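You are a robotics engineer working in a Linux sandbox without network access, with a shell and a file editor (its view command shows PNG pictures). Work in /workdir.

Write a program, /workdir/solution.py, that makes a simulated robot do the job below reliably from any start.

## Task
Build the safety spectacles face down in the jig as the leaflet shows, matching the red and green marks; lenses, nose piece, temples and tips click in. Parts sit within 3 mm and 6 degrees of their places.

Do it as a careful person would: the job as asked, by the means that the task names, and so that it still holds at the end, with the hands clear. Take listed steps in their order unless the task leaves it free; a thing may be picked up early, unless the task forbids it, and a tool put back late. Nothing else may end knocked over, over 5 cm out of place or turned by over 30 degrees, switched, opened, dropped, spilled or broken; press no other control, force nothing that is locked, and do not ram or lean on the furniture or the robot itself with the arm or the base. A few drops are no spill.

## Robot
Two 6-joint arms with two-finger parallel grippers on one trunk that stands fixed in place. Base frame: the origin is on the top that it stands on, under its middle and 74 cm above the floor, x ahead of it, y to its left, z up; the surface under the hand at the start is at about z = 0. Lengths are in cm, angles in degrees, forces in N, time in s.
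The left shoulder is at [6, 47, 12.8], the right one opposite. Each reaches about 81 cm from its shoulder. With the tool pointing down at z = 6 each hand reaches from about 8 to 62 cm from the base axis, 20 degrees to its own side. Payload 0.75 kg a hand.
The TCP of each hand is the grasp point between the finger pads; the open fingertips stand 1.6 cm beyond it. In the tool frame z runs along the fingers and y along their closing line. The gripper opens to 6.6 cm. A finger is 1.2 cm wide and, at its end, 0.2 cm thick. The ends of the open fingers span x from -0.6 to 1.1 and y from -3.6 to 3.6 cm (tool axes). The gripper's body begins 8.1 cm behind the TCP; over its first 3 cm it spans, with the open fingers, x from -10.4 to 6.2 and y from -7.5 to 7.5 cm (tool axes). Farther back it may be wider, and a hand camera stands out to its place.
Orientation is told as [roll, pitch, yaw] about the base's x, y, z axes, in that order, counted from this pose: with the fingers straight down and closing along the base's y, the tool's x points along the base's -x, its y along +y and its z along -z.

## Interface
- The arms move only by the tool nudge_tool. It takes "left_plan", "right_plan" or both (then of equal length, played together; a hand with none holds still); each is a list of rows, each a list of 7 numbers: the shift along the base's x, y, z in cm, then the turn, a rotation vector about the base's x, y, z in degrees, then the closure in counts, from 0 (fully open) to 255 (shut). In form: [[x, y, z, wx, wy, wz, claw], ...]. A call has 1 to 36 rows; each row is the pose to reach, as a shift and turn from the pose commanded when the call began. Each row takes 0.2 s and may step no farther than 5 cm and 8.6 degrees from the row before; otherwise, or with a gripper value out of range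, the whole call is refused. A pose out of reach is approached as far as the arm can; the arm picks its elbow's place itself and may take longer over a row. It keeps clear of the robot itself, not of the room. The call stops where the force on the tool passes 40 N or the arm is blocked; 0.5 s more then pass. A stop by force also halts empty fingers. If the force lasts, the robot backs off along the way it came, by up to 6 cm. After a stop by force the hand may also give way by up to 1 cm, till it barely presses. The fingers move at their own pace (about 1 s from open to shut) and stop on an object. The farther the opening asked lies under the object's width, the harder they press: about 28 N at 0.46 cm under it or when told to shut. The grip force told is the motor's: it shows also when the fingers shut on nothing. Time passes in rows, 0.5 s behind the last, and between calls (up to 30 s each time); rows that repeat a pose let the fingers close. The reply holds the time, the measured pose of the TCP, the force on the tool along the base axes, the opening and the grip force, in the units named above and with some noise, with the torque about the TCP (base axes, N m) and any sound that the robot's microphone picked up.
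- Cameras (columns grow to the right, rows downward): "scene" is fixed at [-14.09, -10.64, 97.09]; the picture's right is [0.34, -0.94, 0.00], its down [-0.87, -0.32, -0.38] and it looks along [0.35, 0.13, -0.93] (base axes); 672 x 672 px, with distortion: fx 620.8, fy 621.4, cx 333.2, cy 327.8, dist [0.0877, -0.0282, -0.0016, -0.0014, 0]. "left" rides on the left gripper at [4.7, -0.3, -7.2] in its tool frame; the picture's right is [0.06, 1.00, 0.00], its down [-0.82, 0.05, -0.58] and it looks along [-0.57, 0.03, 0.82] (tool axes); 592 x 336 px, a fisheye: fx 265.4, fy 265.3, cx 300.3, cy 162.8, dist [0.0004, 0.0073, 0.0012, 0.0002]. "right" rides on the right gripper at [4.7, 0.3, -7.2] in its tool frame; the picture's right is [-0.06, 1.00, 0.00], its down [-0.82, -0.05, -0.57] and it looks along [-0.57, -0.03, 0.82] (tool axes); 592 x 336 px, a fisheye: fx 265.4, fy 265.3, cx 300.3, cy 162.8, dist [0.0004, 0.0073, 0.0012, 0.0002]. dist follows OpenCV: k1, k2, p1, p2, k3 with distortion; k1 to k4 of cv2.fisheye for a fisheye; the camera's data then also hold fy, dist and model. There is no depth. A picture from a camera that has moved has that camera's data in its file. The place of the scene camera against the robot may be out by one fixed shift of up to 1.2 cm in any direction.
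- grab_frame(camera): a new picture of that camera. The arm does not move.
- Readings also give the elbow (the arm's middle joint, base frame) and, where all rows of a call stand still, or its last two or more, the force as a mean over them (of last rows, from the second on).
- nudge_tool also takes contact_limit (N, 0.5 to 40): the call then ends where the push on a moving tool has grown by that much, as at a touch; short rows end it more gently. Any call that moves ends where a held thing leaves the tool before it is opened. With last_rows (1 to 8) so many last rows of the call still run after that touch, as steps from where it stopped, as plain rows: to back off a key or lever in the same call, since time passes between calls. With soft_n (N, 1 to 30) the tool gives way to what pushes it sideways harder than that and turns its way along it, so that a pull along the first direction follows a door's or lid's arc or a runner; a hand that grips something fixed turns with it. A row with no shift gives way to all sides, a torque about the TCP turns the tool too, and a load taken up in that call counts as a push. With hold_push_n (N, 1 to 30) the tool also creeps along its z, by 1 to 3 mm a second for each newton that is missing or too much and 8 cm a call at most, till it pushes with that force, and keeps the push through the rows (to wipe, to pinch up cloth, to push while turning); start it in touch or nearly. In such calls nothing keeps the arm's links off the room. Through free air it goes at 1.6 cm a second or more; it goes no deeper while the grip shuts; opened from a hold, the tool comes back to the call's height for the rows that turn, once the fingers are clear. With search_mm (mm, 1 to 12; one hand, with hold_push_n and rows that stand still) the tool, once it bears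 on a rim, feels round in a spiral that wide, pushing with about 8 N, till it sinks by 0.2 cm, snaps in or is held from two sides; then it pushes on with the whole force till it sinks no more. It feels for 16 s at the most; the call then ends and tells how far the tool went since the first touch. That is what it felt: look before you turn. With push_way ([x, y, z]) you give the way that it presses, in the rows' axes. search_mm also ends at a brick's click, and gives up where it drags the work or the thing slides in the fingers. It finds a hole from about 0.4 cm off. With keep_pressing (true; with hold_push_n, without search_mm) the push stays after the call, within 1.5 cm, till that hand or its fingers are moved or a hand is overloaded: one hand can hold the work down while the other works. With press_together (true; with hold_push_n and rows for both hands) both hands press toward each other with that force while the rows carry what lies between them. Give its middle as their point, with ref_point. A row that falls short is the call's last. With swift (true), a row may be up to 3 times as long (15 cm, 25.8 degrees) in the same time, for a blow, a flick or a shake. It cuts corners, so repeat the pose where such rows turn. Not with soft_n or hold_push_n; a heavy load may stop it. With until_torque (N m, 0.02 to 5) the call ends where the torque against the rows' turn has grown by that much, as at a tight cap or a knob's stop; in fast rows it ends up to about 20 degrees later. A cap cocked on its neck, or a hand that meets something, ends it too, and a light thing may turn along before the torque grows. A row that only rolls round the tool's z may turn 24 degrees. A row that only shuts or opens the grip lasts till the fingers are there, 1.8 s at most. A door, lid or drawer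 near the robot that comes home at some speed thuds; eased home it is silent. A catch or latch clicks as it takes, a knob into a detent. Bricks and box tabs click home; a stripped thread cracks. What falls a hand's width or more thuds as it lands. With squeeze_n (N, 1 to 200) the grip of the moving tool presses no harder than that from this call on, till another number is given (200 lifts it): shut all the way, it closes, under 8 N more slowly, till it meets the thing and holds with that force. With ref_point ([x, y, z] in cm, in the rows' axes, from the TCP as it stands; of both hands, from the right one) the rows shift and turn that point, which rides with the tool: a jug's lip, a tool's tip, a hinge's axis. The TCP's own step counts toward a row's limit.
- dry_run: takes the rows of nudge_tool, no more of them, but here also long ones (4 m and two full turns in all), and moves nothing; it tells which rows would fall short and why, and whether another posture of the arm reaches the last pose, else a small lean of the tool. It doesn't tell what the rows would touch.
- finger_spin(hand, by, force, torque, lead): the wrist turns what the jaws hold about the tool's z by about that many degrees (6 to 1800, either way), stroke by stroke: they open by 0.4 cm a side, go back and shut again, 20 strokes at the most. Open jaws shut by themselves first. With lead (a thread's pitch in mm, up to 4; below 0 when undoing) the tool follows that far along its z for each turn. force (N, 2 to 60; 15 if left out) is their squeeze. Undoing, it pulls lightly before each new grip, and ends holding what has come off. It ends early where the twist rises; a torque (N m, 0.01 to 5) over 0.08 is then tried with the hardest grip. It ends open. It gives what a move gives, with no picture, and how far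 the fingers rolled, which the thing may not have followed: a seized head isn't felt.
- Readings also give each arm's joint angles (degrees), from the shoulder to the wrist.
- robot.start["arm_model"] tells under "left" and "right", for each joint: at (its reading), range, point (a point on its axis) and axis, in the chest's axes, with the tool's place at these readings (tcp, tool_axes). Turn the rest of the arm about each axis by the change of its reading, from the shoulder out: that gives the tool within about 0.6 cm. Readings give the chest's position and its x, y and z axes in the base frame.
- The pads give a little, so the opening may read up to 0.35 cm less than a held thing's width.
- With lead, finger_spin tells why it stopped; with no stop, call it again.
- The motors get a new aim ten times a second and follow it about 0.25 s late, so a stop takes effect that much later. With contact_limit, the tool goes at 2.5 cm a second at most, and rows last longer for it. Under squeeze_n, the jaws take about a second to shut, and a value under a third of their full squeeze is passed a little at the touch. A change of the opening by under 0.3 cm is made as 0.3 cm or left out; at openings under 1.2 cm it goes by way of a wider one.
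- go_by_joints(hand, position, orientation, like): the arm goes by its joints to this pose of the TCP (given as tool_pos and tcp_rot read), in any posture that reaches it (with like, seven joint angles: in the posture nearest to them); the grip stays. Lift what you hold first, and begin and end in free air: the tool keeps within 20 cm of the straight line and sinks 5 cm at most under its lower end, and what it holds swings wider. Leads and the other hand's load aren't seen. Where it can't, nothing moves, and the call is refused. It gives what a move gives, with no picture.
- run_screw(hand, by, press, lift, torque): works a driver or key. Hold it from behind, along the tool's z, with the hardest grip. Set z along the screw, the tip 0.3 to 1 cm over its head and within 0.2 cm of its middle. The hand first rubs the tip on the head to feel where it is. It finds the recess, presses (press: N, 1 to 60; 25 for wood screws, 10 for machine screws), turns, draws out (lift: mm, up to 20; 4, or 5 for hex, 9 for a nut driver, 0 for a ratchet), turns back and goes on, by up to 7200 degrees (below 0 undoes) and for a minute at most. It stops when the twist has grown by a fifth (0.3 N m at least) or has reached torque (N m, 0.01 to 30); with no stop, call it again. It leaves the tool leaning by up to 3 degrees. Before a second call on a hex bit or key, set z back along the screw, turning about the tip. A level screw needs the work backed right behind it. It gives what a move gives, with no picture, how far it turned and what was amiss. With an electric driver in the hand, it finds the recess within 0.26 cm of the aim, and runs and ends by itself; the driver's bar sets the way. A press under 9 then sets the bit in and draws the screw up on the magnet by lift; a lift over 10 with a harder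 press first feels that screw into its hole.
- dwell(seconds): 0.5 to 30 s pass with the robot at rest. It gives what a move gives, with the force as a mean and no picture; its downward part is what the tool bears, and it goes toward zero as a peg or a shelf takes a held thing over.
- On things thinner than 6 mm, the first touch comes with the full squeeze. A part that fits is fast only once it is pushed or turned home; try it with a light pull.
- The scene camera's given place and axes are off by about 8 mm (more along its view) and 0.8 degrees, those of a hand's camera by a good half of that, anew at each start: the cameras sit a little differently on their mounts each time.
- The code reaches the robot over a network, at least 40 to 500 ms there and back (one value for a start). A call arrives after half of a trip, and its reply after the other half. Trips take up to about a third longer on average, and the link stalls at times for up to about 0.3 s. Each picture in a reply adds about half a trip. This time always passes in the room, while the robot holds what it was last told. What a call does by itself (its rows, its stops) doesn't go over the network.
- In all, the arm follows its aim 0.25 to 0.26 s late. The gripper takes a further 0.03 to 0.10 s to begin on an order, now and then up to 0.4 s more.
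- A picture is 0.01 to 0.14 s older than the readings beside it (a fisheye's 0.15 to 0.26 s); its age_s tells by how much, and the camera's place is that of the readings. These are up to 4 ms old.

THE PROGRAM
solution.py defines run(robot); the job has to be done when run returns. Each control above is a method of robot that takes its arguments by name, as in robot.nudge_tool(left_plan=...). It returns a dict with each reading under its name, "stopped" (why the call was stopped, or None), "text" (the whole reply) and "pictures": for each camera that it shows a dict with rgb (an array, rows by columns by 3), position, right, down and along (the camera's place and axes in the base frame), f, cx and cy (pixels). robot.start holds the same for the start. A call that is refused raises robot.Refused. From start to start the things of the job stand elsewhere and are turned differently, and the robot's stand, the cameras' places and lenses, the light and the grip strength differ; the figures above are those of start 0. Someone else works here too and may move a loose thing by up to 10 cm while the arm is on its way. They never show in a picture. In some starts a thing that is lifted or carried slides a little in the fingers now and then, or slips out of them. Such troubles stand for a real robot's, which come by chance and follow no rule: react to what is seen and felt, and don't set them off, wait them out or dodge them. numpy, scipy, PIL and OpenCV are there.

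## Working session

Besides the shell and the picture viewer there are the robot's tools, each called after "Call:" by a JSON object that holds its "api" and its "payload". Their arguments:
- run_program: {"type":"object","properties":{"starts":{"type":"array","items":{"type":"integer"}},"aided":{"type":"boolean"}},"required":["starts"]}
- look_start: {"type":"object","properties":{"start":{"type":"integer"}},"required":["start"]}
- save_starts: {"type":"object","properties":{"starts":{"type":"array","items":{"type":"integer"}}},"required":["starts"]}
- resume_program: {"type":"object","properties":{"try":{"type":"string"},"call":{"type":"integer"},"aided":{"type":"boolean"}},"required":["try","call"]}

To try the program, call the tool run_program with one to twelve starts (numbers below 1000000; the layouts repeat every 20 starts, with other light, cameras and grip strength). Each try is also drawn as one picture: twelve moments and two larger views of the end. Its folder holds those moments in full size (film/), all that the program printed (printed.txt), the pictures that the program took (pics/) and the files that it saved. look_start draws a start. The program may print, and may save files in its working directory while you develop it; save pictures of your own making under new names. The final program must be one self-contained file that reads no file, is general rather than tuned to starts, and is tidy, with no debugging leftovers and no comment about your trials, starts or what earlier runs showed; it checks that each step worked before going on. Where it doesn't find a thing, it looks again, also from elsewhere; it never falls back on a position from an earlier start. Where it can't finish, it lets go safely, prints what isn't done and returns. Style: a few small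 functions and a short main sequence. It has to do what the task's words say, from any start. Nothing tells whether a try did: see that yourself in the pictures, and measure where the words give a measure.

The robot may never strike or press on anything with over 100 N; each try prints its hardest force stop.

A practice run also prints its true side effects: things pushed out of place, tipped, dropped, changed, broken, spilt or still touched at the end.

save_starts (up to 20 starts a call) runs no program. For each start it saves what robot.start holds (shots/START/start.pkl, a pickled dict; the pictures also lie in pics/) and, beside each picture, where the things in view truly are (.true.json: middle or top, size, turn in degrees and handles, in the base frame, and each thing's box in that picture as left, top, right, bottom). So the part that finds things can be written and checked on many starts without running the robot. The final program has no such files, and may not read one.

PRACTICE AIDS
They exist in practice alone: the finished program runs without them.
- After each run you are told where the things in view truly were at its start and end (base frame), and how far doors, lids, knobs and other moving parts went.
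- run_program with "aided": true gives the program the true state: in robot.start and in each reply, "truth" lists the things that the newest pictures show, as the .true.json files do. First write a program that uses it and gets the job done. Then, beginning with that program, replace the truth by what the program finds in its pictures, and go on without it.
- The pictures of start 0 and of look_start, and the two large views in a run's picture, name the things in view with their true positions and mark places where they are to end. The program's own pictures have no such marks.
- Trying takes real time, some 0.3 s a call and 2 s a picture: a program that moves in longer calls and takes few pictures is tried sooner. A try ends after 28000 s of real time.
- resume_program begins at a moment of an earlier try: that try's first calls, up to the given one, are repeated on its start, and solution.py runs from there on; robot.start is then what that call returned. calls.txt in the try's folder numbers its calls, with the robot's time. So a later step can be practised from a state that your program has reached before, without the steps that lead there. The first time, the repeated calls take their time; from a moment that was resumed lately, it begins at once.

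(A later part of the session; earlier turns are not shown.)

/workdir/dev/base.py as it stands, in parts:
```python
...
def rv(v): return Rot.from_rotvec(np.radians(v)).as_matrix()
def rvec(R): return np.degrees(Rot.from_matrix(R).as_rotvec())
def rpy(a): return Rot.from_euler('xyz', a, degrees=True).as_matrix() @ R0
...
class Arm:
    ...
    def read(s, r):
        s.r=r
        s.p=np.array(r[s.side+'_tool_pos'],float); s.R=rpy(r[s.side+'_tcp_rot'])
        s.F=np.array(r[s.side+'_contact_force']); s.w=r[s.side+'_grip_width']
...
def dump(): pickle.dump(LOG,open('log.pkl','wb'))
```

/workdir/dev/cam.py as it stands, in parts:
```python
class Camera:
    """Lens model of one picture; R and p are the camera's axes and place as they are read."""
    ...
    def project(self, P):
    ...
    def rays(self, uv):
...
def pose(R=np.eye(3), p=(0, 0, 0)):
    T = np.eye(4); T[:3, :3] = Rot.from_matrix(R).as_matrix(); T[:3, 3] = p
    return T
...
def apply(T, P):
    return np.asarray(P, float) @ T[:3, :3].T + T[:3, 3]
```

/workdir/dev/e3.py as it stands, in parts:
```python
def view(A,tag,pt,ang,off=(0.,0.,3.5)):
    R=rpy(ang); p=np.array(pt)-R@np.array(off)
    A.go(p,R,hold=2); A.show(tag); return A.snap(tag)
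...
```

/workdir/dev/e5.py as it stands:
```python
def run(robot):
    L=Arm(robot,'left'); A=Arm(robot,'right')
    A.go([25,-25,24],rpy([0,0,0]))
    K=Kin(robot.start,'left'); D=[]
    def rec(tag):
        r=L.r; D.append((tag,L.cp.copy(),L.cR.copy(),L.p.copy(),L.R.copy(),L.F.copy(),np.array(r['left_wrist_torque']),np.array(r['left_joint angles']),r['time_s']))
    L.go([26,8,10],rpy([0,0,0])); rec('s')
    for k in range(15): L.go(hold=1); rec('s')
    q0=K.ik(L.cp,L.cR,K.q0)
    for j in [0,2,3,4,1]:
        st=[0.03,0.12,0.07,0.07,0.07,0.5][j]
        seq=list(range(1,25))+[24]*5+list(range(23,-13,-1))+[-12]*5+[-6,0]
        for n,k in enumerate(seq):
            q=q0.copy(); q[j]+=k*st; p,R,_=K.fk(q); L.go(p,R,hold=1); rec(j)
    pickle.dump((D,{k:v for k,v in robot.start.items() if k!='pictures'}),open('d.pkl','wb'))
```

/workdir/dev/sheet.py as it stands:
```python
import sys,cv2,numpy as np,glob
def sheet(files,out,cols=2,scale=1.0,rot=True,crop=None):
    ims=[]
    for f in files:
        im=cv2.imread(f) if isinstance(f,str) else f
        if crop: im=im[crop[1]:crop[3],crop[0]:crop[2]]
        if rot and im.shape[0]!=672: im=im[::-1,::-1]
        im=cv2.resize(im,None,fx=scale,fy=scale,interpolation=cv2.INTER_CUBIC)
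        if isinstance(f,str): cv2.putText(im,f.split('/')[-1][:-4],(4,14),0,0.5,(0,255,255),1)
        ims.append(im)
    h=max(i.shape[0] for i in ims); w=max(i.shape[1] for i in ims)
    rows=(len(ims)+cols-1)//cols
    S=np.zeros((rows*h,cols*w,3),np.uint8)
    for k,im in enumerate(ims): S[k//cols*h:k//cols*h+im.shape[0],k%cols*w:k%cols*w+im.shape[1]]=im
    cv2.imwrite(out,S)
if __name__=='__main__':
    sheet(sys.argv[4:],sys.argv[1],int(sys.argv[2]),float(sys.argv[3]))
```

View /tmp/a.png

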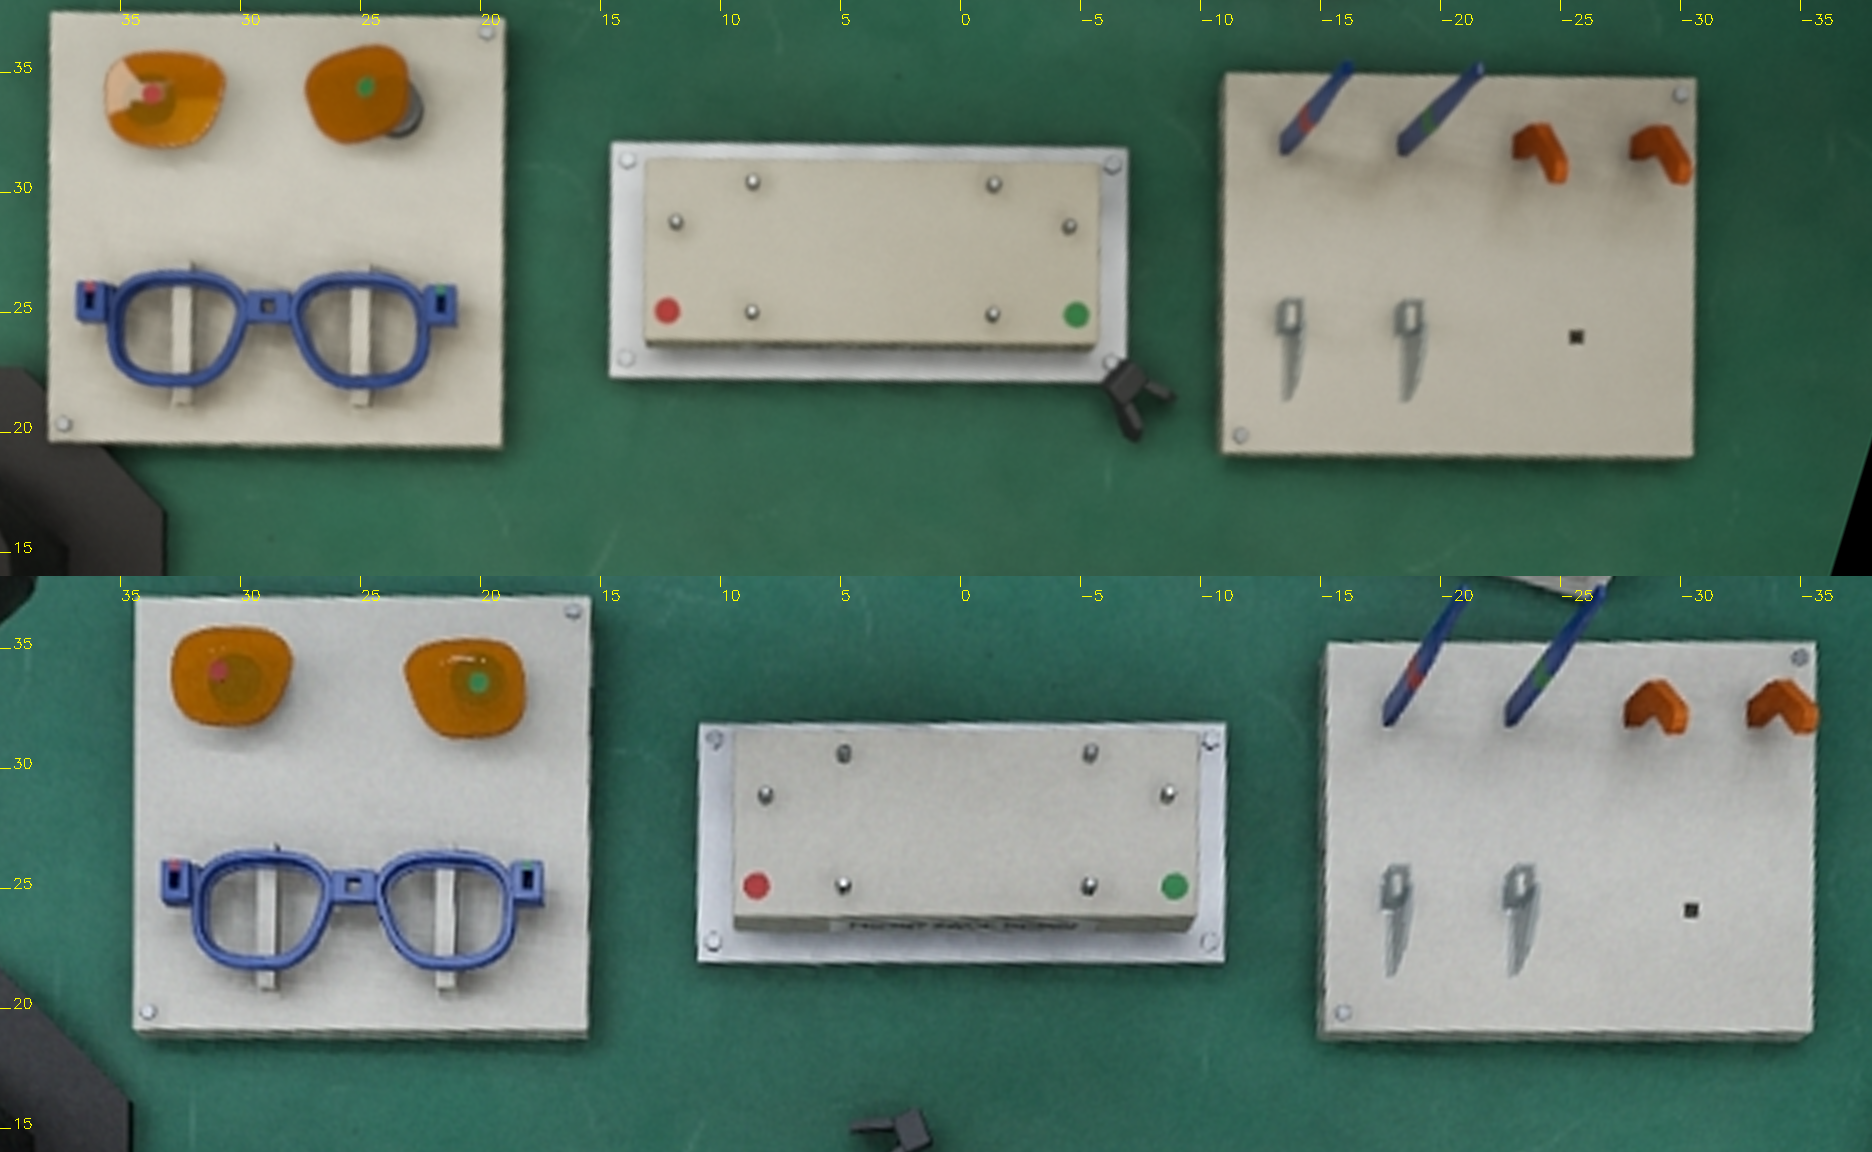

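```bash
cd /workdir; cat > dev/vis.py <<'EOF'
from scipy.spatial import ConvexHull
# nominal colours (RGB) of what faces up and of what faces sideways
COLOURS = {'table': ((75, 150, 128), (75, 150, 128)), 'white': ((222, 220, 215), (130, 130, 120)),
           'metal': ((215, 215, 228), (120, 125, 130)), 'pin': ((150, 150, 150), (130, 130, 128)),
           'red': ((215, 70, 70),) * 2, 'green': ((70, 165, 90),) * 2, 'blue': ((60, 85, 165), (45, 70, 150)),
           'amber': ((205, 135, 10),) * 2, 'orange': ((200, 95, 20), (185, 85, 15)), 'grey': ((70, 70, 76), (45, 45, 50)),
           'clear': ((160, 168, 168),) * 2, 'hole': ((50, 50, 45),) * 2, 'finger': ((25, 25, 25),) * 2,
           'post': ((100, 100, 100),) * 2}
MATERIALS = list(COLOURS)
def features(rgb):
    """Brightness and two chroma channels, all little touched by exposure."""
    g = np.log(np.asarray(rgb, np.float32) + 25)
    return np.stack([g @ np.float32([.3, .55, .15]), g[..., 0] - g[..., 1], g[..., 2] - g[..., 1]], -1)
NOMINAL = features(np.array([COLOURS[m] for m in MATERIALS]).reshape(-1, 3))
def box(x, y, z):
    return np.array([(a, b, c) for a in x for b in y for c in z], float)
def ring(cx, cy, r, z, n=12):
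    a = np.arange(n) * 2 * np.pi / n
    return np.c_[cx + r * np.cos(a), cy + r * np.sin(a), np.full(n, z)]
class Shape:
    """Convex solids (material, corner points, edge sample spacing; 0: it only hides things)."""
    def __init__(self, solids):
        self.vertices = np.vstack([s[1] for s in solids]); planes = []; rows = []; first = 0
        for material, pts, spacing in solids:
            hull = ConvexHull(pts); eq = hull.equations
            planes.append(eq[np.unique(eq.round(5), axis=0, return_index=True)[1]])
            for i, tri in enumerate(hull.simplices if spacing else []):
                for k, j in enumerate(hull.neighbors[i]):
                    if j > i and eq[i, :3] @ eq[j, :3] < .9999:
                        a, b = np.delete(tri, k); n = max(1, round(np.linalg.norm(pts[a] - pts[b]) / spacing))
                        rows += [[first + a, first + b, (m + .5) / n, *eq[i, :3], *eq[j, :3], MATERIALS.index(material)] for m in range(n)]
            first += len(pts)
        self.planes = np.tile([0., 0, 0, -1], (len(solids), max(map(len, planes)), 1))
        for i, p in enumerate(planes): self.planes[i, :len(p)] = p
        self.material = np.array([MATERIALS.index(s[0]) for s in solids])
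        self.centres = np.array([(s[1].min(0) + s[1].max(0)) / 2 for s in solids])
        self.radii = np.array([np.linalg.norm(s[1] - c, axis=1).max() for s, c in zip(solids, self.centres)])
        rows = np.array(rows).reshape(-1, 10)
        self.ends = rows[:, :2].astype(int); self.along = rows[:, 2:3]; self.normals = rows[:, 3:9].reshape(-1, 2, 3)
        self.edge_material = rows[:, 9].astype(int)
        a, b = self.vertices[self.ends[:, 0]], self.vertices[self.ends[:, 1]]
        self.points = a + (b - a) * self.along
        self.tangents = (b - a) / np.linalg.norm(b - a, axis=1)[:, None]
    def cast(self, eye, dirs):
        """Distance to the first hit and its label, for rays given in the shape's frame."""
        c = self.centres - eye; t = dirs @ c.T
        ray, solid = np.nonzero(((c * c).sum(1) - t * t < self.radii ** 2) & (t > -self.radii))
        depth = np.full(len(dirs), np.inf); label = np.zeros(len(dirs), int)
        if len(ray):
            normal = self.planes[solid, :, :3]
            slope = np.einsum('pfk,pk->pf', normal, dirs[ray]); slope[slope == 0] = 1e-12
            t = -(self.planes[..., :3] @ eye + self.planes[..., 3])[solid] / slope
            enter = np.where(slope < 0, t, -np.inf); face = enter.argmax(1); enter = enter.max(1)
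            hit = np.nonzero((enter < np.where(slope > 0, t, np.inf).min(1)) & (enter > 0))[0]
            hit = hit[np.argsort(-enter[hit])]
            depth[ray[hit]] = enter[hit]
            label[ray[hit]] = 2 * self.material[solid[hit]] + (normal[hit, face[hit], 2] < .6)
        return depth, label
class View(Camera):
    def __init__(self, pic):
        super().__init__(pic)
        self.rgb = np.ascontiguousarray(pic['rgb'])
        self.feat = features(cv2.GaussianBlur(self.rgb.astype(np.float32), (0, 0), .6))
        self.valid = np.ones(self.rgb.shape[:2], np.uint8)
        if self.fisheye:
            dark = (cv2.GaussianBlur(self.rgb, (0, 0), 1).max(2) < 60).astype(np.uint8)
            dark = cv2.morphologyEx(dark, cv2.MORPH_OPEN, np.ones((3, 3), np.uint8))
            n, lab, st, _ = cv2.connectedComponentsWithStats(dark)
            self.valid = 1 - cv2.dilate((st[:, 4] > 2500)[lab].astype(np.uint8) * dark, np.ones((7, 7), np.uint8))
    def usable(self, uv):
        h, w = self.valid.shape; u, v = np.round(uv).astype(int).T
        return (u > 3) & (u < w - 4) & (v > 3) & (v < h - 4) & (self.valid[v.clip(0, h - 1), u.clip(0, w - 1)] > 0)
    def cast(self, scene, uv):
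        """scene: (shape, its pose in the camera's frame) pairs."""
        dirs = self.rays(uv); depth = np.full(len(dirs), np.inf); label = np.zeros(len(dirs), int)
        for shape, T in scene:
            d, l = shape.cast(inv(T)[:3, 3], dirs @ T[:3, :3])
            label[d < depth] = l[d < depth]; depth = np.minimum(depth, d)
        return depth, label
    def edges(self, shape, T, scene):
        """The shape's edge samples that should show: index, pixel, normal and the change of colour across."""
        sight = inv(T)[:3, 3] - shape.points
        facing = np.einsum('nsk,nk->ns', shape.normals, sight) > 0
        up = shape.normals[..., 2] > .6
        i = np.nonzero((facing[:, 0] != facing[:, 1]) | (facing.all(1) & (up[:, 0] != up[:, 1])))[0]
        P = apply(T, shape.points[i]); uv = self.project(P)
        ok = self.usable(uv) & (P[:, 2] > 0)
        i, P, uv = i[ok], P[ok], uv[ok]
        if not len(i): return i, uv, uv, P
        t = self.project(P + 1e-3 * shape.tangents[i] @ T[:3, :3].T) - uv
        length = np.linalg.norm(t, axis=1) + 1e-12
        normal = np.c_[-t[:, 1], t[:, 0]] / length[:, None]
        depth, label = self.cast(scene, np.vstack([uv + s * normal for s in (-.05, .05, -1.6, 1.6)]))
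        depth, label = depth.reshape(4, -1), label.reshape(4, -1)
        far = np.linalg.norm(P, axis=1); step = NOMINAL[label[1]] - NOMINAL[label[0]]
        own = (label[:2] // 2 == shape.edge_material[i]).any(0)
        ok = own & (depth[:2].min(0) > far - .12) & (np.linalg.norm(step, axis=1) > .24) & (length * far > .3e-3 * self.f[0])
        ok &= (np.linalg.norm(NOMINAL[label[:2]] - NOMINAL[label[2:]], axis=2) < .2).all(0)
        return i[ok], uv[ok], normal[ok], step[ok]
    def locate(self, uv, normal, step, reach):
        """Where along each normal the picture shows that change of colour; a weight of 0: nowhere."""
        s = np.arange(-reach - 1.5, reach + 1.6, .5); side = np.c_[normal[:, 1], -normal[:, 0]]
        profile = 0
        for k in (-.8, 0, .8):
            at = ((uv + k * side)[:, None] + s[:, None] * normal[:, None]).astype(np.float32)
            profile = profile + cv2.remap(self.feat, at[..., 0], at[..., 1], cv2.INTER_LINEAR, borderMode=cv2.BORDER_REPLICATE) / 3
        size = np.linalg.norm(step, axis=1)
        slope = profile[:, 2:] - profile[:, :-2]; s = s[1:-1]
        match = np.einsum('nsk,nk->ns', slope, step) / size[:, None] ** 2
        peak = (match[:, 1:-1] >= match[:, :-2]) & (match[:, 1:-1] > match[:, 2:])
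        score = np.where(peak, np.minimum(match[:, 1:-1], .3), 0) * np.exp(-.5 * (s[1:-1] / (reach + .5)) ** 2)
        k = score.argmax(1) + 1; n = np.arange(len(uv))
        a, b, c = match[n, k - 1], match[n, k], match[n, k + 1]
        shift = s[k] + .25 * (a - c) / np.minimum(a - 2 * b + c, -1e-9)
        found = (score.max(1) > 0) & (b > .07)
        shift = np.where(found, shift, 0); at = uv + shift[:, None] * normal
        return at, np.where(found & self.usable(at), np.minimum(b / .2, 1), 0)
def twist(x, about=np.zeros(3)):
    R = rv(x[3:]); return pose(R, x[:3] + about - R @ about)
def coarse(view, scene, shapes, span):
    """The turn of the camera that best lays the shapes' edges on the picture."""
    found = [(apply(T, s.points[e[0]]), e[2], e[3]) for s, T in shapes for e in [view.edges(s, T, scene)]]
    P, normal, step = (np.vstack(a) for a in zip(*found))
    keep = slice(None, None, max(1, len(P) // 250)); P, normal, step = P[keep], normal[keep], step[keep]
    soft = cv2.GaussianBlur(view.feat, (0, 0), 2.5)
    grad = np.concatenate([cv2.Sobel(soft, -1, 1, 0), cv2.Sobel(soft, -1, 0, 1)], 2) * view.valid[..., None]
    want = np.c_[normal[:, :1] * step, normal[:, 1:] * step] / (step * step).sum(1)[:, None]
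    a = np.arange(-span, span + .1, .8)
    turns = np.array([(x, y, z) for x in a for y in a for z in np.arange(-(span // 2) * 2, span + .1, 2.)])
    uv = view.project(np.einsum('tij,nj->tni', Rot.from_rotvec(np.radians(turns)).as_matrix(), P))
    u, v = np.moveaxis(np.round(uv).astype(int), 2, 0); h, w = view.valid.shape
    score = np.einsum('tnk,nk->tn', grad[v.clip(0, h - 1), u.clip(0, w - 1)], want).clip(-.2, .7).mean(1)
    return pose(rv(turns[score.argmax()]))
EOF
cat > dev/geo.py <<'EOF'
G0=dict(jbx=5,jby=11,jbz=.4,jx=3.8,jy=9.5,jz=2.4,dotx=-2.6,doty=8.5,dotr=.55,pinr=.25,pinh=.4,pint=.65,pinr2=.1,p1x=2.7,p1y=5,p2x=-2.7,p2y=5,p3x=1,p3y=8.15,
 lx=9,ly=9.5,lz=1.4,lcx=0,lcy=25,rx=8,ry=10,rz=1.4,rcx=0,rcy=-25,hx=-3,hy=-5,hr=.25)
def jig_solids(g):
    S=[('metal',box((-g['jbx'],g['jbx']),(-g['jby'],g['jby']),(0,g['jbz'])),.7),('white',box((-g['jx'],g['jx']),(-g['jy'],g['jy']),(g['jbz'],g['jz'])),.7)]
    z=g['jz']
    for s,m in ((1,'red'),(-1,'green')):
        S.append((m,np.vstack([ring(g['dotx'],s*g['doty'],g['dotr'],z+h,16) for h in (-.1,.01)]),.3))
        for k in '123':
            x,y=g['p%sx'%k],s*g['p%sy'%k]
            S.append(('pin',np.vstack([ring(x,y,g['pinr'],z),ring(x,y,g['pinr'],z+g['pinh']),ring(x,y,g['pinr2'],z+g['pint'])]),.2))
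    return S
def ltray_solids(g):
    return [('white',box((-g['lx'],g['lx']),(-g['ly'],g['ly']),(0,g['lz']))+[g['lcx'],g['lcy'],0],.7)]
def rtray_solids(g):
    o=[g['rcx'],g['rcy'],0]
    return [('white',box((-g['rx'],g['rx']),(-g['ry'],g['ry']),(0,g['rz']))+o,.7),('hole',box((-g['hr'],g['hr']),(-g['hr'],g['hr']),(g['rz']-.1,g['rz']+.002))+o+[g['hx'],g['hy'],0],.12)]
EOF
cat > dev/ba.py <<'EOF'
for f in ('base','kin','cam','vis','geo'): exec(open(f'/workdir/dev/{f}.py').read())
import sys,os; sys.path.insert(0,'/workdir/dev')
from sheet import sheet
np.set_printoptions(precision=2,suppress=True,linewidth=200)
def load(run):
    out=[]
    for n,(tag,side,cp,cR,r) in enumerate(pickle.load(open(f'/workdir/runs/{run}/log.pkl','rb'))):
        for c,p in r['pictures'].items():
            v=View(p); v.tag=tag; v.r=r; v.side=c; v.name=f'{run}/{n}'; out.append(v)
    return out
def fitcam(v,shapes,E,reaches=(8,6,4,3,2,2),prior=(.6,3)):
    E0=E.copy()
    for reach in reaches:
        scene=[(s,E@T) for s,T in shapes]; P=[];N=[];A=[];W=[]
        for s,T in scene:
            i,uv,n,st=v.edges(s,T,scene)
            if len(i):
                at,w=v.locate(uv,n,st,reach); P.append(apply(T,s.points[i]));N.append(n);A.append(at);W.append(w)
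        if not P: return E,0,0,9
        P,N,A,W=map(np.concatenate,(P,N,A,W))
        for it in range(3):
            r=((v.project(P)-A)*N).sum(1)
            J=np.array([((v.project(apply(twist(d*1e-3),P))-A)*N).sum(1)-r for d in np.eye(6)]).T*1e3
            w=W/(1+(r/(.25*reach))**2)
            D=E@inv(E0); x0=np.r_[D[:3,3],rvec(D[:3,:3])]; L=np.diag(1/np.repeat(prior,3)**2)
            x=-np.linalg.solve(J.T@(J*w[:,None])+L,J.T@(w*r)+L@x0); E=twist(x)@E; P=apply(twist(x),P)
    return E,len(W),((W>0)&(abs(r)<1)).mean(),np.sqrt((w*r*r).sum()/(w.sum()+1e-9))
def overlay(v,scene,s=2,reach=2):
    im=cv2.resize(v.rgb[...,::-1],None,fx=s,fy=s,interpolation=cv2.INTER_CUBIC)
    for sh,T in scene:
        i,uv,n,st=v.edges(sh,T,scene)
        if not len(i): continue
        at,w=v.locate(uv,n,st,reach)
        for p,ww in zip(uv,w): cv2.circle(im,tuple(np.round(((p+.5)*s-.5)*16).astype(int).tolist()),12,(255,0,255) if ww>0 else (0,255,255),-1,cv2.LINE_AA,4)
    return im
def bundle(views,build,g,free,reach=2,iters=4,verbose=True,prior=None):
    """views carry E (world->camera); build(g,v) gives [(solids,T)]; cached by key v.key"""
    g=dict(g); gi=dict(g)
    for it in range(iters):
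        cache={}; H=np.eye(len(free))*1.0; b=np.array([g[k]-gi[k] for k in free])*1.0; back=[]; tot=[]
        for v in views:
            key=getattr(v,'key',0)
            if key not in cache:
                base=build(g,v); shp=[(Shape(s),T) for s,T in base]; dV=[]
                V0=[apply(T,np.vstack([q[1] for q in s])) for s,T in base]
                for k in free:
                    dV.append([(apply(T,np.vstack([q[1] for q in s]))-a)*1e4 for (s,T),a in zip(build({**g,k:g[k]+1e-4},v),V0)])
                cache[key]=(shp,dV)
            shp,dV=cache[key]; scene=[(s,v.E@T) for s,T in shp]; Js=[];Jg=[];rs=[];ws=[]
            for m,(s,T) in enumerate(scene):
                i,uv,n,st=v.edges(s,T,scene)
                if not len(i): continue
                at,w=v.locate(uv,n,st,reach); P=apply(T,s.points[i]); r=((uv-at)*n).sum(1)
                gP=np.array([((v.project(P+d*1e-4)-uv)*n).sum(1) for d in np.eye(3)]).T*1e4
                Js.append(np.c_[gP,np.radians(np.cross(P,gP))]); gW=gP@v.E[:3,:3]
                Jg.append(np.array([((d[m][s.ends[i,0]]*(1-s.along[i])+d[m][s.ends[i,1]]*s.along[i])*gW).sum(1) for d in dV]).T.reshape(len(i),len(free)))
                rs.append(r); ws.append(w/(1+(r/(.25*reach))**2))
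            if not Js: back.append(None); continue
            Js,Jg,r,w=map(np.concatenate,(Js,Jg,rs,ws))
            A=Js.T@(Js*w[:,None])+np.diag([4,4,4,.2,.2,.2])*getattr(v,'stiff',1); B=Js.T@(Jg*w[:,None]); a=Js.T@(w*r)
            H+=Jg.T@(Jg*w[:,None])-B.T@np.linalg.solve(A,B); b+=Jg.T@(w*r)-B.T@np.linalg.solve(A,a)
            back.append((A,B,a)); tot.append(((w*r*r).sum(),w.sum(),len(w)))
        dg=-np.linalg.solve(H,b)
        for v,q in zip(views,back):
            if q: v.E=twist(-np.linalg.solve(q[0],q[2]+q[1]@dg))@v.E
        for k,d in zip(free,dg): g[k]+=d
        t=np.sum(tot,0)
    if verbose:
        sd=np.sqrt(np.diag(np.linalg.inv(H)))*.4
        print('rms %.3f w/n %.2f'%(np.sqrt(t[0]/t[1]),t[1]/t[2]),' '.join('%s=%.3f(%.3f)'%(k,g[k],e) for k,e in zip(free,sd)))
    return g
def toolerr(v,W):
    """true minus read pose of the tool, with the nominal mount"""
    Tr=pose(rpy(v.r[v.side+'_tcp_rot']),v.r[v.side+'_tool_pos']); Tt=W@inv(v.E)@inv(v.T)@Tr
    return Tt[:3,3]-Tr[:3,3],rvec(Tt[:3,:3]@Tr[:3,:3].T)
EOF
cat > dev/t1.py <<'EOF'
exec(open('/workdir/dev/ba.py').read())
V=[v for r in ('003_start0','004_start0') for v in load(r) if v.tag not in ('leaf','nose')]
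W=pose(p=[27,2,0]); g=G0
build=lambda g,v=None:[(jig_solids(g),np.eye(4)),(ltray_solids(g),np.eye(4)),(rtray_solids(g),np.eye(4))]
shp=[(Shape(s),T) for s,T in build(g)]
t=time.time()
for v in V:
    E=inv(v.T)@W; sc=[(s,E@T) for s,T in shp]; E=coarse(v,sc,sc,7)@E
    v.E,n,fr,rms=fitcam(v,shp,E,(12,8,8,6,4,3))
    print(v.name,v.tag,n,'%.2f %.2f'%(fr,rms),*toolerr(v,W))
print(time.time()-t)
pickle.dump({v.name:v.E for v in V},open('/workdir/dev/E.pkl','wb'))
sheet([overlay(v,[(s,v.E@T) for s,T in shp],1) for v in V[::3]],'/tmp/a.png',3,1.)
EOF
python3 dev/t1.py
```

```text
Traceback (most recent call last):
  File "/workdir/dev/t1.py", line 10, in <module>
    print(v.name,v.tag,n,'%.2f %.2f'%(fr,rms),*toolerr(v,W))
                                               ~~~~~~~^^^^^
  File "<string>", line 74, in toolerr
KeyError: 'left_tcp_rot'
```

View /tmp/a.png

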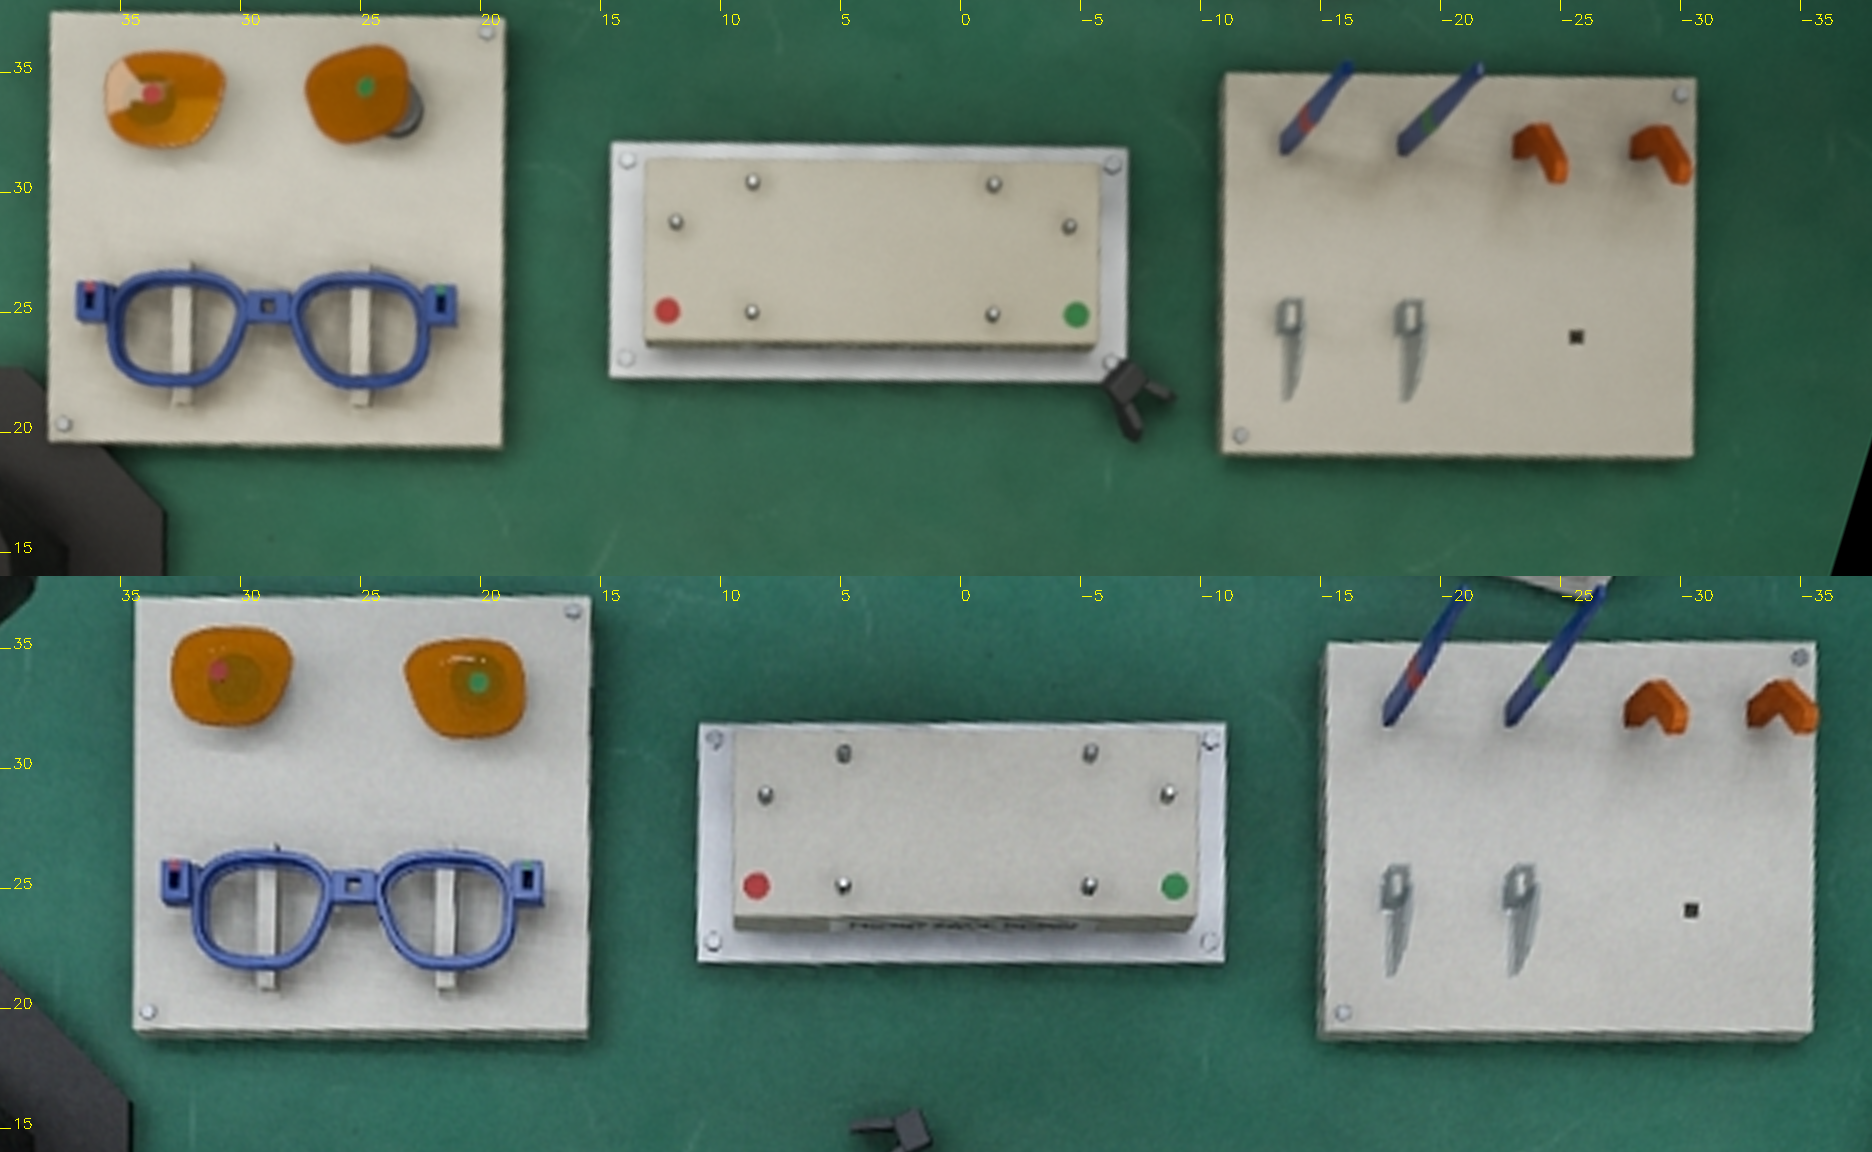

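```bash
cd /workdir; rm /tmp/a.png; python3 - <<'EOF'
exec(open('/workdir/dev/ba.py').read())
np.set_printoptions(precision=3)
for side in ('left','right'):
    M=[]
    for i in range(20):
        s=pickle.load(open(f'shots/{i}/start.pkl','rb')); p=s['pictures'][side]
        T=inv(pose(rpy(s[side+'_tcp_rot']),s[side+'_tool_pos']))@Camera(p).T; M.append(np.r_[T[:3,3],rvec(T[:3,:3]),p['f'],p['cx'],p['cy'],p['rgb'].shape[:2]])
    M=np.array(M); print(side,M.mean(0),M.std(0)); print(M[:4])
EOF
python3 - <<'EOF'
s=open('/workdir/dev/ba.py').read()
s=s.replace("Tr=pose(rpy(v.r[v.side+'_tcp_rot']),v.r[v.side+'_tool_pos']);","Tr=v.T@inv(v.mount);")
s=s.replace("def load(run):\n    out=[]","def mounts(s): return {k:inv(pose(rpy(s[k+'_tcp_rot']),s[k+'_tool_pos']))@Camera(s['pictures'][k]).T for k in ('left','right')}\ndef load(run):\n    out=[]; M=mounts(pickle.load(open('/workdir/shots/%d/start.pkl'%int(run.split('start')[1]),'rb')))")
s=s.replace("v.side=c;","v.side=c; v.mount=M.get(c);")
open('/workdir/dev/ba.py','w').write(s)
EOF
python3 dev/t1.py
```

```text
left [  4.739  -0.298  -7.107 -28.067 -26.464  83.625 265.4   300.3   162.8   336.    592.   ] [0.076 0.088 0.019 0.064 0.064 0.072 0.    0.    0.    0.    0.   ]
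[[  4.809  -0.174  -7.109 -28.074 -26.471  83.578 265.4   300.3   162.8   336.    592.   ]
 [  4.65   -0.358  -7.121 -28.004 -26.527  83.6   265.4   300.3   162.8   336.    592.   ]
 [  4.649  -0.384  -7.112 -28.118 -26.399  83.63  265.4   300.3   162.8   336.    592.   ]
 [  4.789  -0.214  -7.129 -28.059 -26.533  83.579 265.4   300.3   162.8   336.    592.   ]]
right [  4.747   0.285  -7.084 -26.859 -28.543  90.219 265.4   300.3   162.8   336.    592.   ] [0.046 0.049 0.016 0.054 0.06  0.067 0.    0.    0.    0.    0.   ]
[[  4.769   0.369  -7.09  -26.836 -28.494  90.198 265.4   300.3   162.8   336.    592.   ]
 [  4.69    0.256  -7.091 -26.851 -28.598  90.162 265.4   300.3   162.8   336.    592.   ]
 [  4.729   0.256  -7.07  -26.918 -28.515  90.285 265.4   300.3   162.8   336.    592.   ]
 [  4.767   0.328  -7.088 -26.857 -28.64   90.172 265.4   300.3   162.8   336.    592.   ]]
003_start0/0 left 129 0.52 0.78 [ 1.25 -0.59  0.06] [ 3.92 -0.4  -1.37]
003_start0/1 left 140 0.51 0.63 [ 0.83 -0.21 -0.24] [ 4.   -0.11 -1.37]
003_start0/2 left 100 0.68 0.48 [ 0.74 -0.22  0.23] [ 2.95 -0.78 -3.23]
003_start0/3 left 101 0.85 0.27 [ 0.48  0.13 -0.11] [ 2.22 -0.7  -3.52]
003_start0/4 left 146 0.68 0.57 [ 1.99 -0.57 -0.35] [ 3.15  0.37 -3.51]
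003_start0/5 left 164 0.43 0.81 [ 1.12 -0.15 -0.57] [ 3.14 -0.53 -1.55]
003_start0/6 left 73 0.47 0.74 [ 1.11 -0.29 -0.07] [ 3.71  2.99 -1.23]
003_start0/7 left 94 0.44 0.85 [ 0.13 -0.39  0.33] [ 5.15 -2.02 -0.41]
003_start0/8 left 123 0.42 0.84 [ 1.12 -0.55 -0.45] [ 4.44 -0.11 -0.95]
003_start0/9 left 132 0.63 0.52 [ 1.37 -0.35 -0.56] [ 4.14 -1.41 -3.1 ]
003_start0/10 left 128 0.68 0.41 [ 1.24 -0.75 -0.73] [ 1.43 -1.69 -3.05]
003_start0/11 left 144 0.42 0.73 [-0.57 -0.37  0.1 ] [ 2.43 -2.16 -1.86]
003_start0/12 left 313 0.57 0.69 [ 0.92 -1.46 -1.01] [ 1.68 -3.7  -3.34]
003_start0/13 left 220 0.63 0.60 [ 2.07 -0.38 -0.19] [ 2.52  0.32 -2.64]
003_start0/14 jig 268 0.52 0.60 [ 1.48 -0.41  0.03] [ 1.66 -3.37 -2.75]
003_start0/15 jig 286 0.57 0.59 [ 1.54 -0.18 -0.72] [ 2.48 -1.63 -2.7 ]
003_start0/16 jig 259 0.48 0.58 [ 1.54 -0.04  0.05] [ 0.62 -2.99 -2.7 ]
003_start0/17 jig 264 0.39 0.95 [ 1.48 -0.23 -0.65] [ 1.93 -2.   -2.25]
003_start0/18 jig 257 0.53 0.68 [ 1.49 -0.56 -0.51] [ 2.73 -3.51 -1.98]
003_start0/19 jig 269 0.41 0.84 [ 1.4  -0.24 -0.82] [ 1.37 -1.75 -1.02]
004_start0/0 temple 221 0.70 0.49 [ 0.68 -0.13  0.78] [-1.27 -0.86 -2.02]
004_start0/1 temple 402 0.75 0.54 [ 1.38 -0.17  0.73] [-2.38  0.54 -1.65]
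004_start0/2 temple 170 0.49 0.82 [ 1.61 -0.25 -0.05] [-0.29  1.85 -0.7 ]
004_start0/3 shield 229 0.73 0.59 [ 0.88 -0.12  0.73] [-1.57 -0.83 -1.69]
004_start0/4 shield 376 0.53 0.79 [0.77 0.15 0.66] [-0.11 -1.11 -1.62]
004_start0/5 shield 114 0.84 0.23 [ 1.29 -0.15  1.02] [-1.87 -0.12 -1.42]
004_start0/6 shield 373 0.52 0.65 [ 0.56 -0.6   0.44] [-1.88  0.77 -0.99]
004_start0/7 shield 432 0.63 0.64 [ 1.04 -0.58  0.62] [-1.73  0.25 -1.37]
004_start0/8 tip 403 0.64 0.58 [ 0.86 -0.59  0.67] [-1.67  2.04 -0.75]
004_start0/9 tip 138 0.63 0.60 [0.32 0.43 1.48] [-3.09 -1.07 -2.65]
004_start0/10 tip 196 0.57 0.58 [1.29 0.1  1.04] [-3.15  0.62 -1.35]
4.6243369579315186
```

```bash
cd /workdir; cat > dev/t2.py <<'EOF'
exec(open('/workdir/dev/ba.py').read())
V=[v for r in ('003_start0','004_start0') for v in load(r) if v.tag not in ('leaf','nose')]
Es=pickle.load(open('/workdir/dev/E.pkl','rb'))
for v in V: v.E=Es[v.name]
W=pose(p=[27,2,0]); g=G0
build=lambda g,v=None:[(jig_solids(g),np.eye(4)),(ltray_solids(g),np.eye(4)),(rtray_solids(g),np.eye(4))]
free=[k for k in g if k not in ('ly','pinr','pinr2','pinh','pint')]
for reach in (10,8,6,4,3,2): g=bundle(V,build,g,free,reach,3,reach<4)
shp=[(Shape(s),T) for s,T in build(g)]
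for v in V:
    v.E,n,fr,rms=fitcam(v,shp,v.E,(8,6,4,3,2))
g=bundle(V,build,g,[k for k in g if k!='ly'],2,4)
for v in V:
    v.E,n,fr,rms=fitcam(v,shp,v.E,(2,))
    print(v.name,v.tag,n,'%.2f %.2f'%(fr,rms),*toolerr(v,W))
pickle.dump({v.name:v.E for v in V},open('/workdir/dev/E.pkl','wb')); pickle.dump(g,open('/workdir/dev/g.pkl','wb'))
sheet([overlay(v,[(s,v.E@T) for s,T in shp],1.5) for v in [V[i] for i in (12,16,18,26)]],'/tmp/a.png',2,1.)
EOF
python3 dev/t2.py
```

```text
rms 0.377 w/n 0.73 jbx=4.957(0.004) jby=10.955(0.009) jbz=0.682(0.004) jx=3.757(0.003) jy=9.405(0.008) jz=2.873(0.004) dotx=-2.580(0.003) doty=8.480(0.008) dotr=0.536(0.002) p1x=2.668(0.004) p1y=4.967(0.006) p2x=-2.663(0.003) p2y=4.941(0.005) p3x=0.999(0.003) p3y=8.104(0.007) lx=8.963(0.005) lz=1.280(0.005) lcx=0.992(0.004) lcy=24.914(0.011) rx=7.977(0.008) ry=9.968(0.010) rz=1.351(0.005) rcx=0.014(0.005) rcy=-24.855(0.019) hx=-2.979(0.006) hy=-4.973(0.007) hr=0.267(0.003)
rms 0.303 w/n 0.66 jbx=4.961(0.004) jby=10.966(0.009) jbz=0.684(0.004) jx=3.758(0.003) jy=9.404(0.009) jz=2.883(0.004) dotx=-2.581(0.004) doty=8.488(0.008) dotr=0.536(0.002) p1x=2.667(0.004) p1y=4.968(0.006) p2x=-2.666(0.004) p2y=4.939(0.005) p3x=0.999(0.003) p3y=8.107(0.008) lx=8.970(0.005) lz=1.284(0.005) lcx=0.993(0.004) lcy=24.931(0.012) rx=7.975(0.008) ry=9.962(0.010) rz=1.357(0.005) rcx=0.013(0.006) rcy=-24.858(0.020) hx=-2.977(0.007) hy=-4.971(0.007) hr=0.267(0.003)
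rms 0.274 w/n 0.70 jbx=4.973(0.004) jby=10.991(0.009) jbz=0.685(0.004) jx=3.769(0.003) jy=9.416(0.009) jz=2.902(0.005) dotx=-2.587(0.003) doty=8.503(0.008) dotr=0.535(0.002) pinr=0.286(0.001) pinh=0.474(0.008) pint=0.576(0.010) pinr2=0.214(0.012) p1x=2.686(0.004) p1y=4.986(0.006) p2x=-2.666(0.003) p2y=4.983(0.005) p3x=1.011(0.003) p3y=8.145(0.008) lx=8.985(0.005) lz=1.290(0.005) lcx=0.995(0.004) lcy=24.966(0.011) rx=8.000(0.008) ry=9.994(0.010) rz=1.361(0.005) rcx=0.012(0.006) rcy=-24.932(0.020) hx=-2.985(0.007) hy=-4.988(0.007) hr=0.268(0.003)
003_start0/0 left 170 0.78 0.33 [ 1.84 -0.32  0.02] [ 2.1  -1.37 -3.29]
003_start0/1 left 143 0.94 0.22 [ 1.55  0.02 -0.32] [ 1.99 -0.93 -3.45]
003_start0/2 left 105 0.89 0.24 [ 1.76 -0.17 -0.02] [ 2.26 -1.02 -3.34]
003_start0/3 left 111 0.92 0.17 [ 1.52  0.09 -0.26] [ 2.   -0.54 -3.46]
003_start0/4 left 189 0.79 0.33 [ 1.8  -0.39 -0.07] [ 1.81 -1.67 -3.28]
003_start0/5 left 167 0.96 0.26 [ 1.56 -0.09 -0.42] [ 1.9  -1.31 -3.33]
003_start0/6 left 71 0.82 0.20 [ 1.55 -0.25 -0.09] [ 2.4  -0.59 -3.45]
003_start0/7 left 90 0.88 0.21 [ 1.38 -0.1  -0.22] [ 2.49 -0.5  -3.14]
003_start0/8 left 125 0.74 0.34 [ 1.61 -0.41 -0.11] [ 2.32 -1.15 -3.34]
003_start0/9 left 138 0.77 0.37 [ 1.4  -0.15 -0.38] [ 2.37 -1.1  -3.12]
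003_start0/10 left 126 0.98 0.18 [ 1.27 -0.44 -0.11] [ 2.28 -1.34 -3.16]
003_start0/11 left 122 0.90 0.25 [ 0.74 -0.72 -0.24] [ 2.06 -0.92 -3.98]
003_start0/12 left 350 0.78 0.35 [ 0.95 -0.77 -0.12] [ 1.93 -1.72 -3.54]
003_start0/13 left 211 0.84 0.32 [ 1.92 -0.32 -0.04] [ 1.92 -1.83 -2.89]
003_start0/14 jig 269 0.81 0.32 [ 1.66 -0.38 -0.07] [ 1.55 -2.57 -2.95]
003_start0/15 jig 295 0.87 0.28 [ 1.5  -0.14 -0.54] [ 1.77 -1.8  -2.56]
003_start0/16 jig 255 0.83 0.30 [ 1.65 -0.41 -0.05] [ 1.44 -2.54 -2.65]
003_start0/17 jig 272 0.86 0.28 [ 1.44 -0.19 -0.57] [ 1.72 -2.13 -2.15]
003_start0/18 jig 255 0.84 0.30 [ 1.58 -0.43 -0.08] [ 1.53 -2.79 -2.13]
003_start0/19 jig 269 0.81 0.30 [ 1.3  -0.27 -0.66] [ 1.84 -2.32 -1.05]
004_start0/0 temple 243 0.81 0.28 [ 0.95 -0.08  0.81] [-0.84  0.19 -1.99]
004_start0/1 temple 428 0.90 0.27 [ 1.29 -0.05  0.81] [-2.07  0.24 -1.55]
004_start0/2 temple 176 0.91 0.25 [ 0.98 -0.3   0.79] [-1.19  0.23 -1.91]
004_start0/3 shield 222 0.73 0.37 [ 1.05 -0.04  0.87] [-0.8   0.13 -1.69]
004_start0/4 shield 388 0.85 0.31 [0.83 0.17 0.8 ] [ 0.79 -0.64 -1.73]
004_start0/5 shield 117 0.92 0.17 [ 1.35 -0.02  0.94] [-1.84  0.01 -1.46]
004_start0/6 shield 352 0.77 0.41 [ 0.87 -0.68  0.65] [-0.88  2.06 -0.52]
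004_start0/7 shield 422 0.88 0.37 [ 1.15 -0.47  0.8 ] [-1.17  0.88 -1.42]
004_start0/8 tip 372 0.85 0.33 [ 0.85 -0.48  0.52] [-0.83  1.98 -0.68]
004_start0/9 tip 138 0.68 0.23 [0.89 0.09 0.91] [-0.98  0.35 -1.85]
004_start0/10 tip 197 0.75 0.31 [1.29 0.06 0.9 ] [-2.    0.58 -1.39]
```

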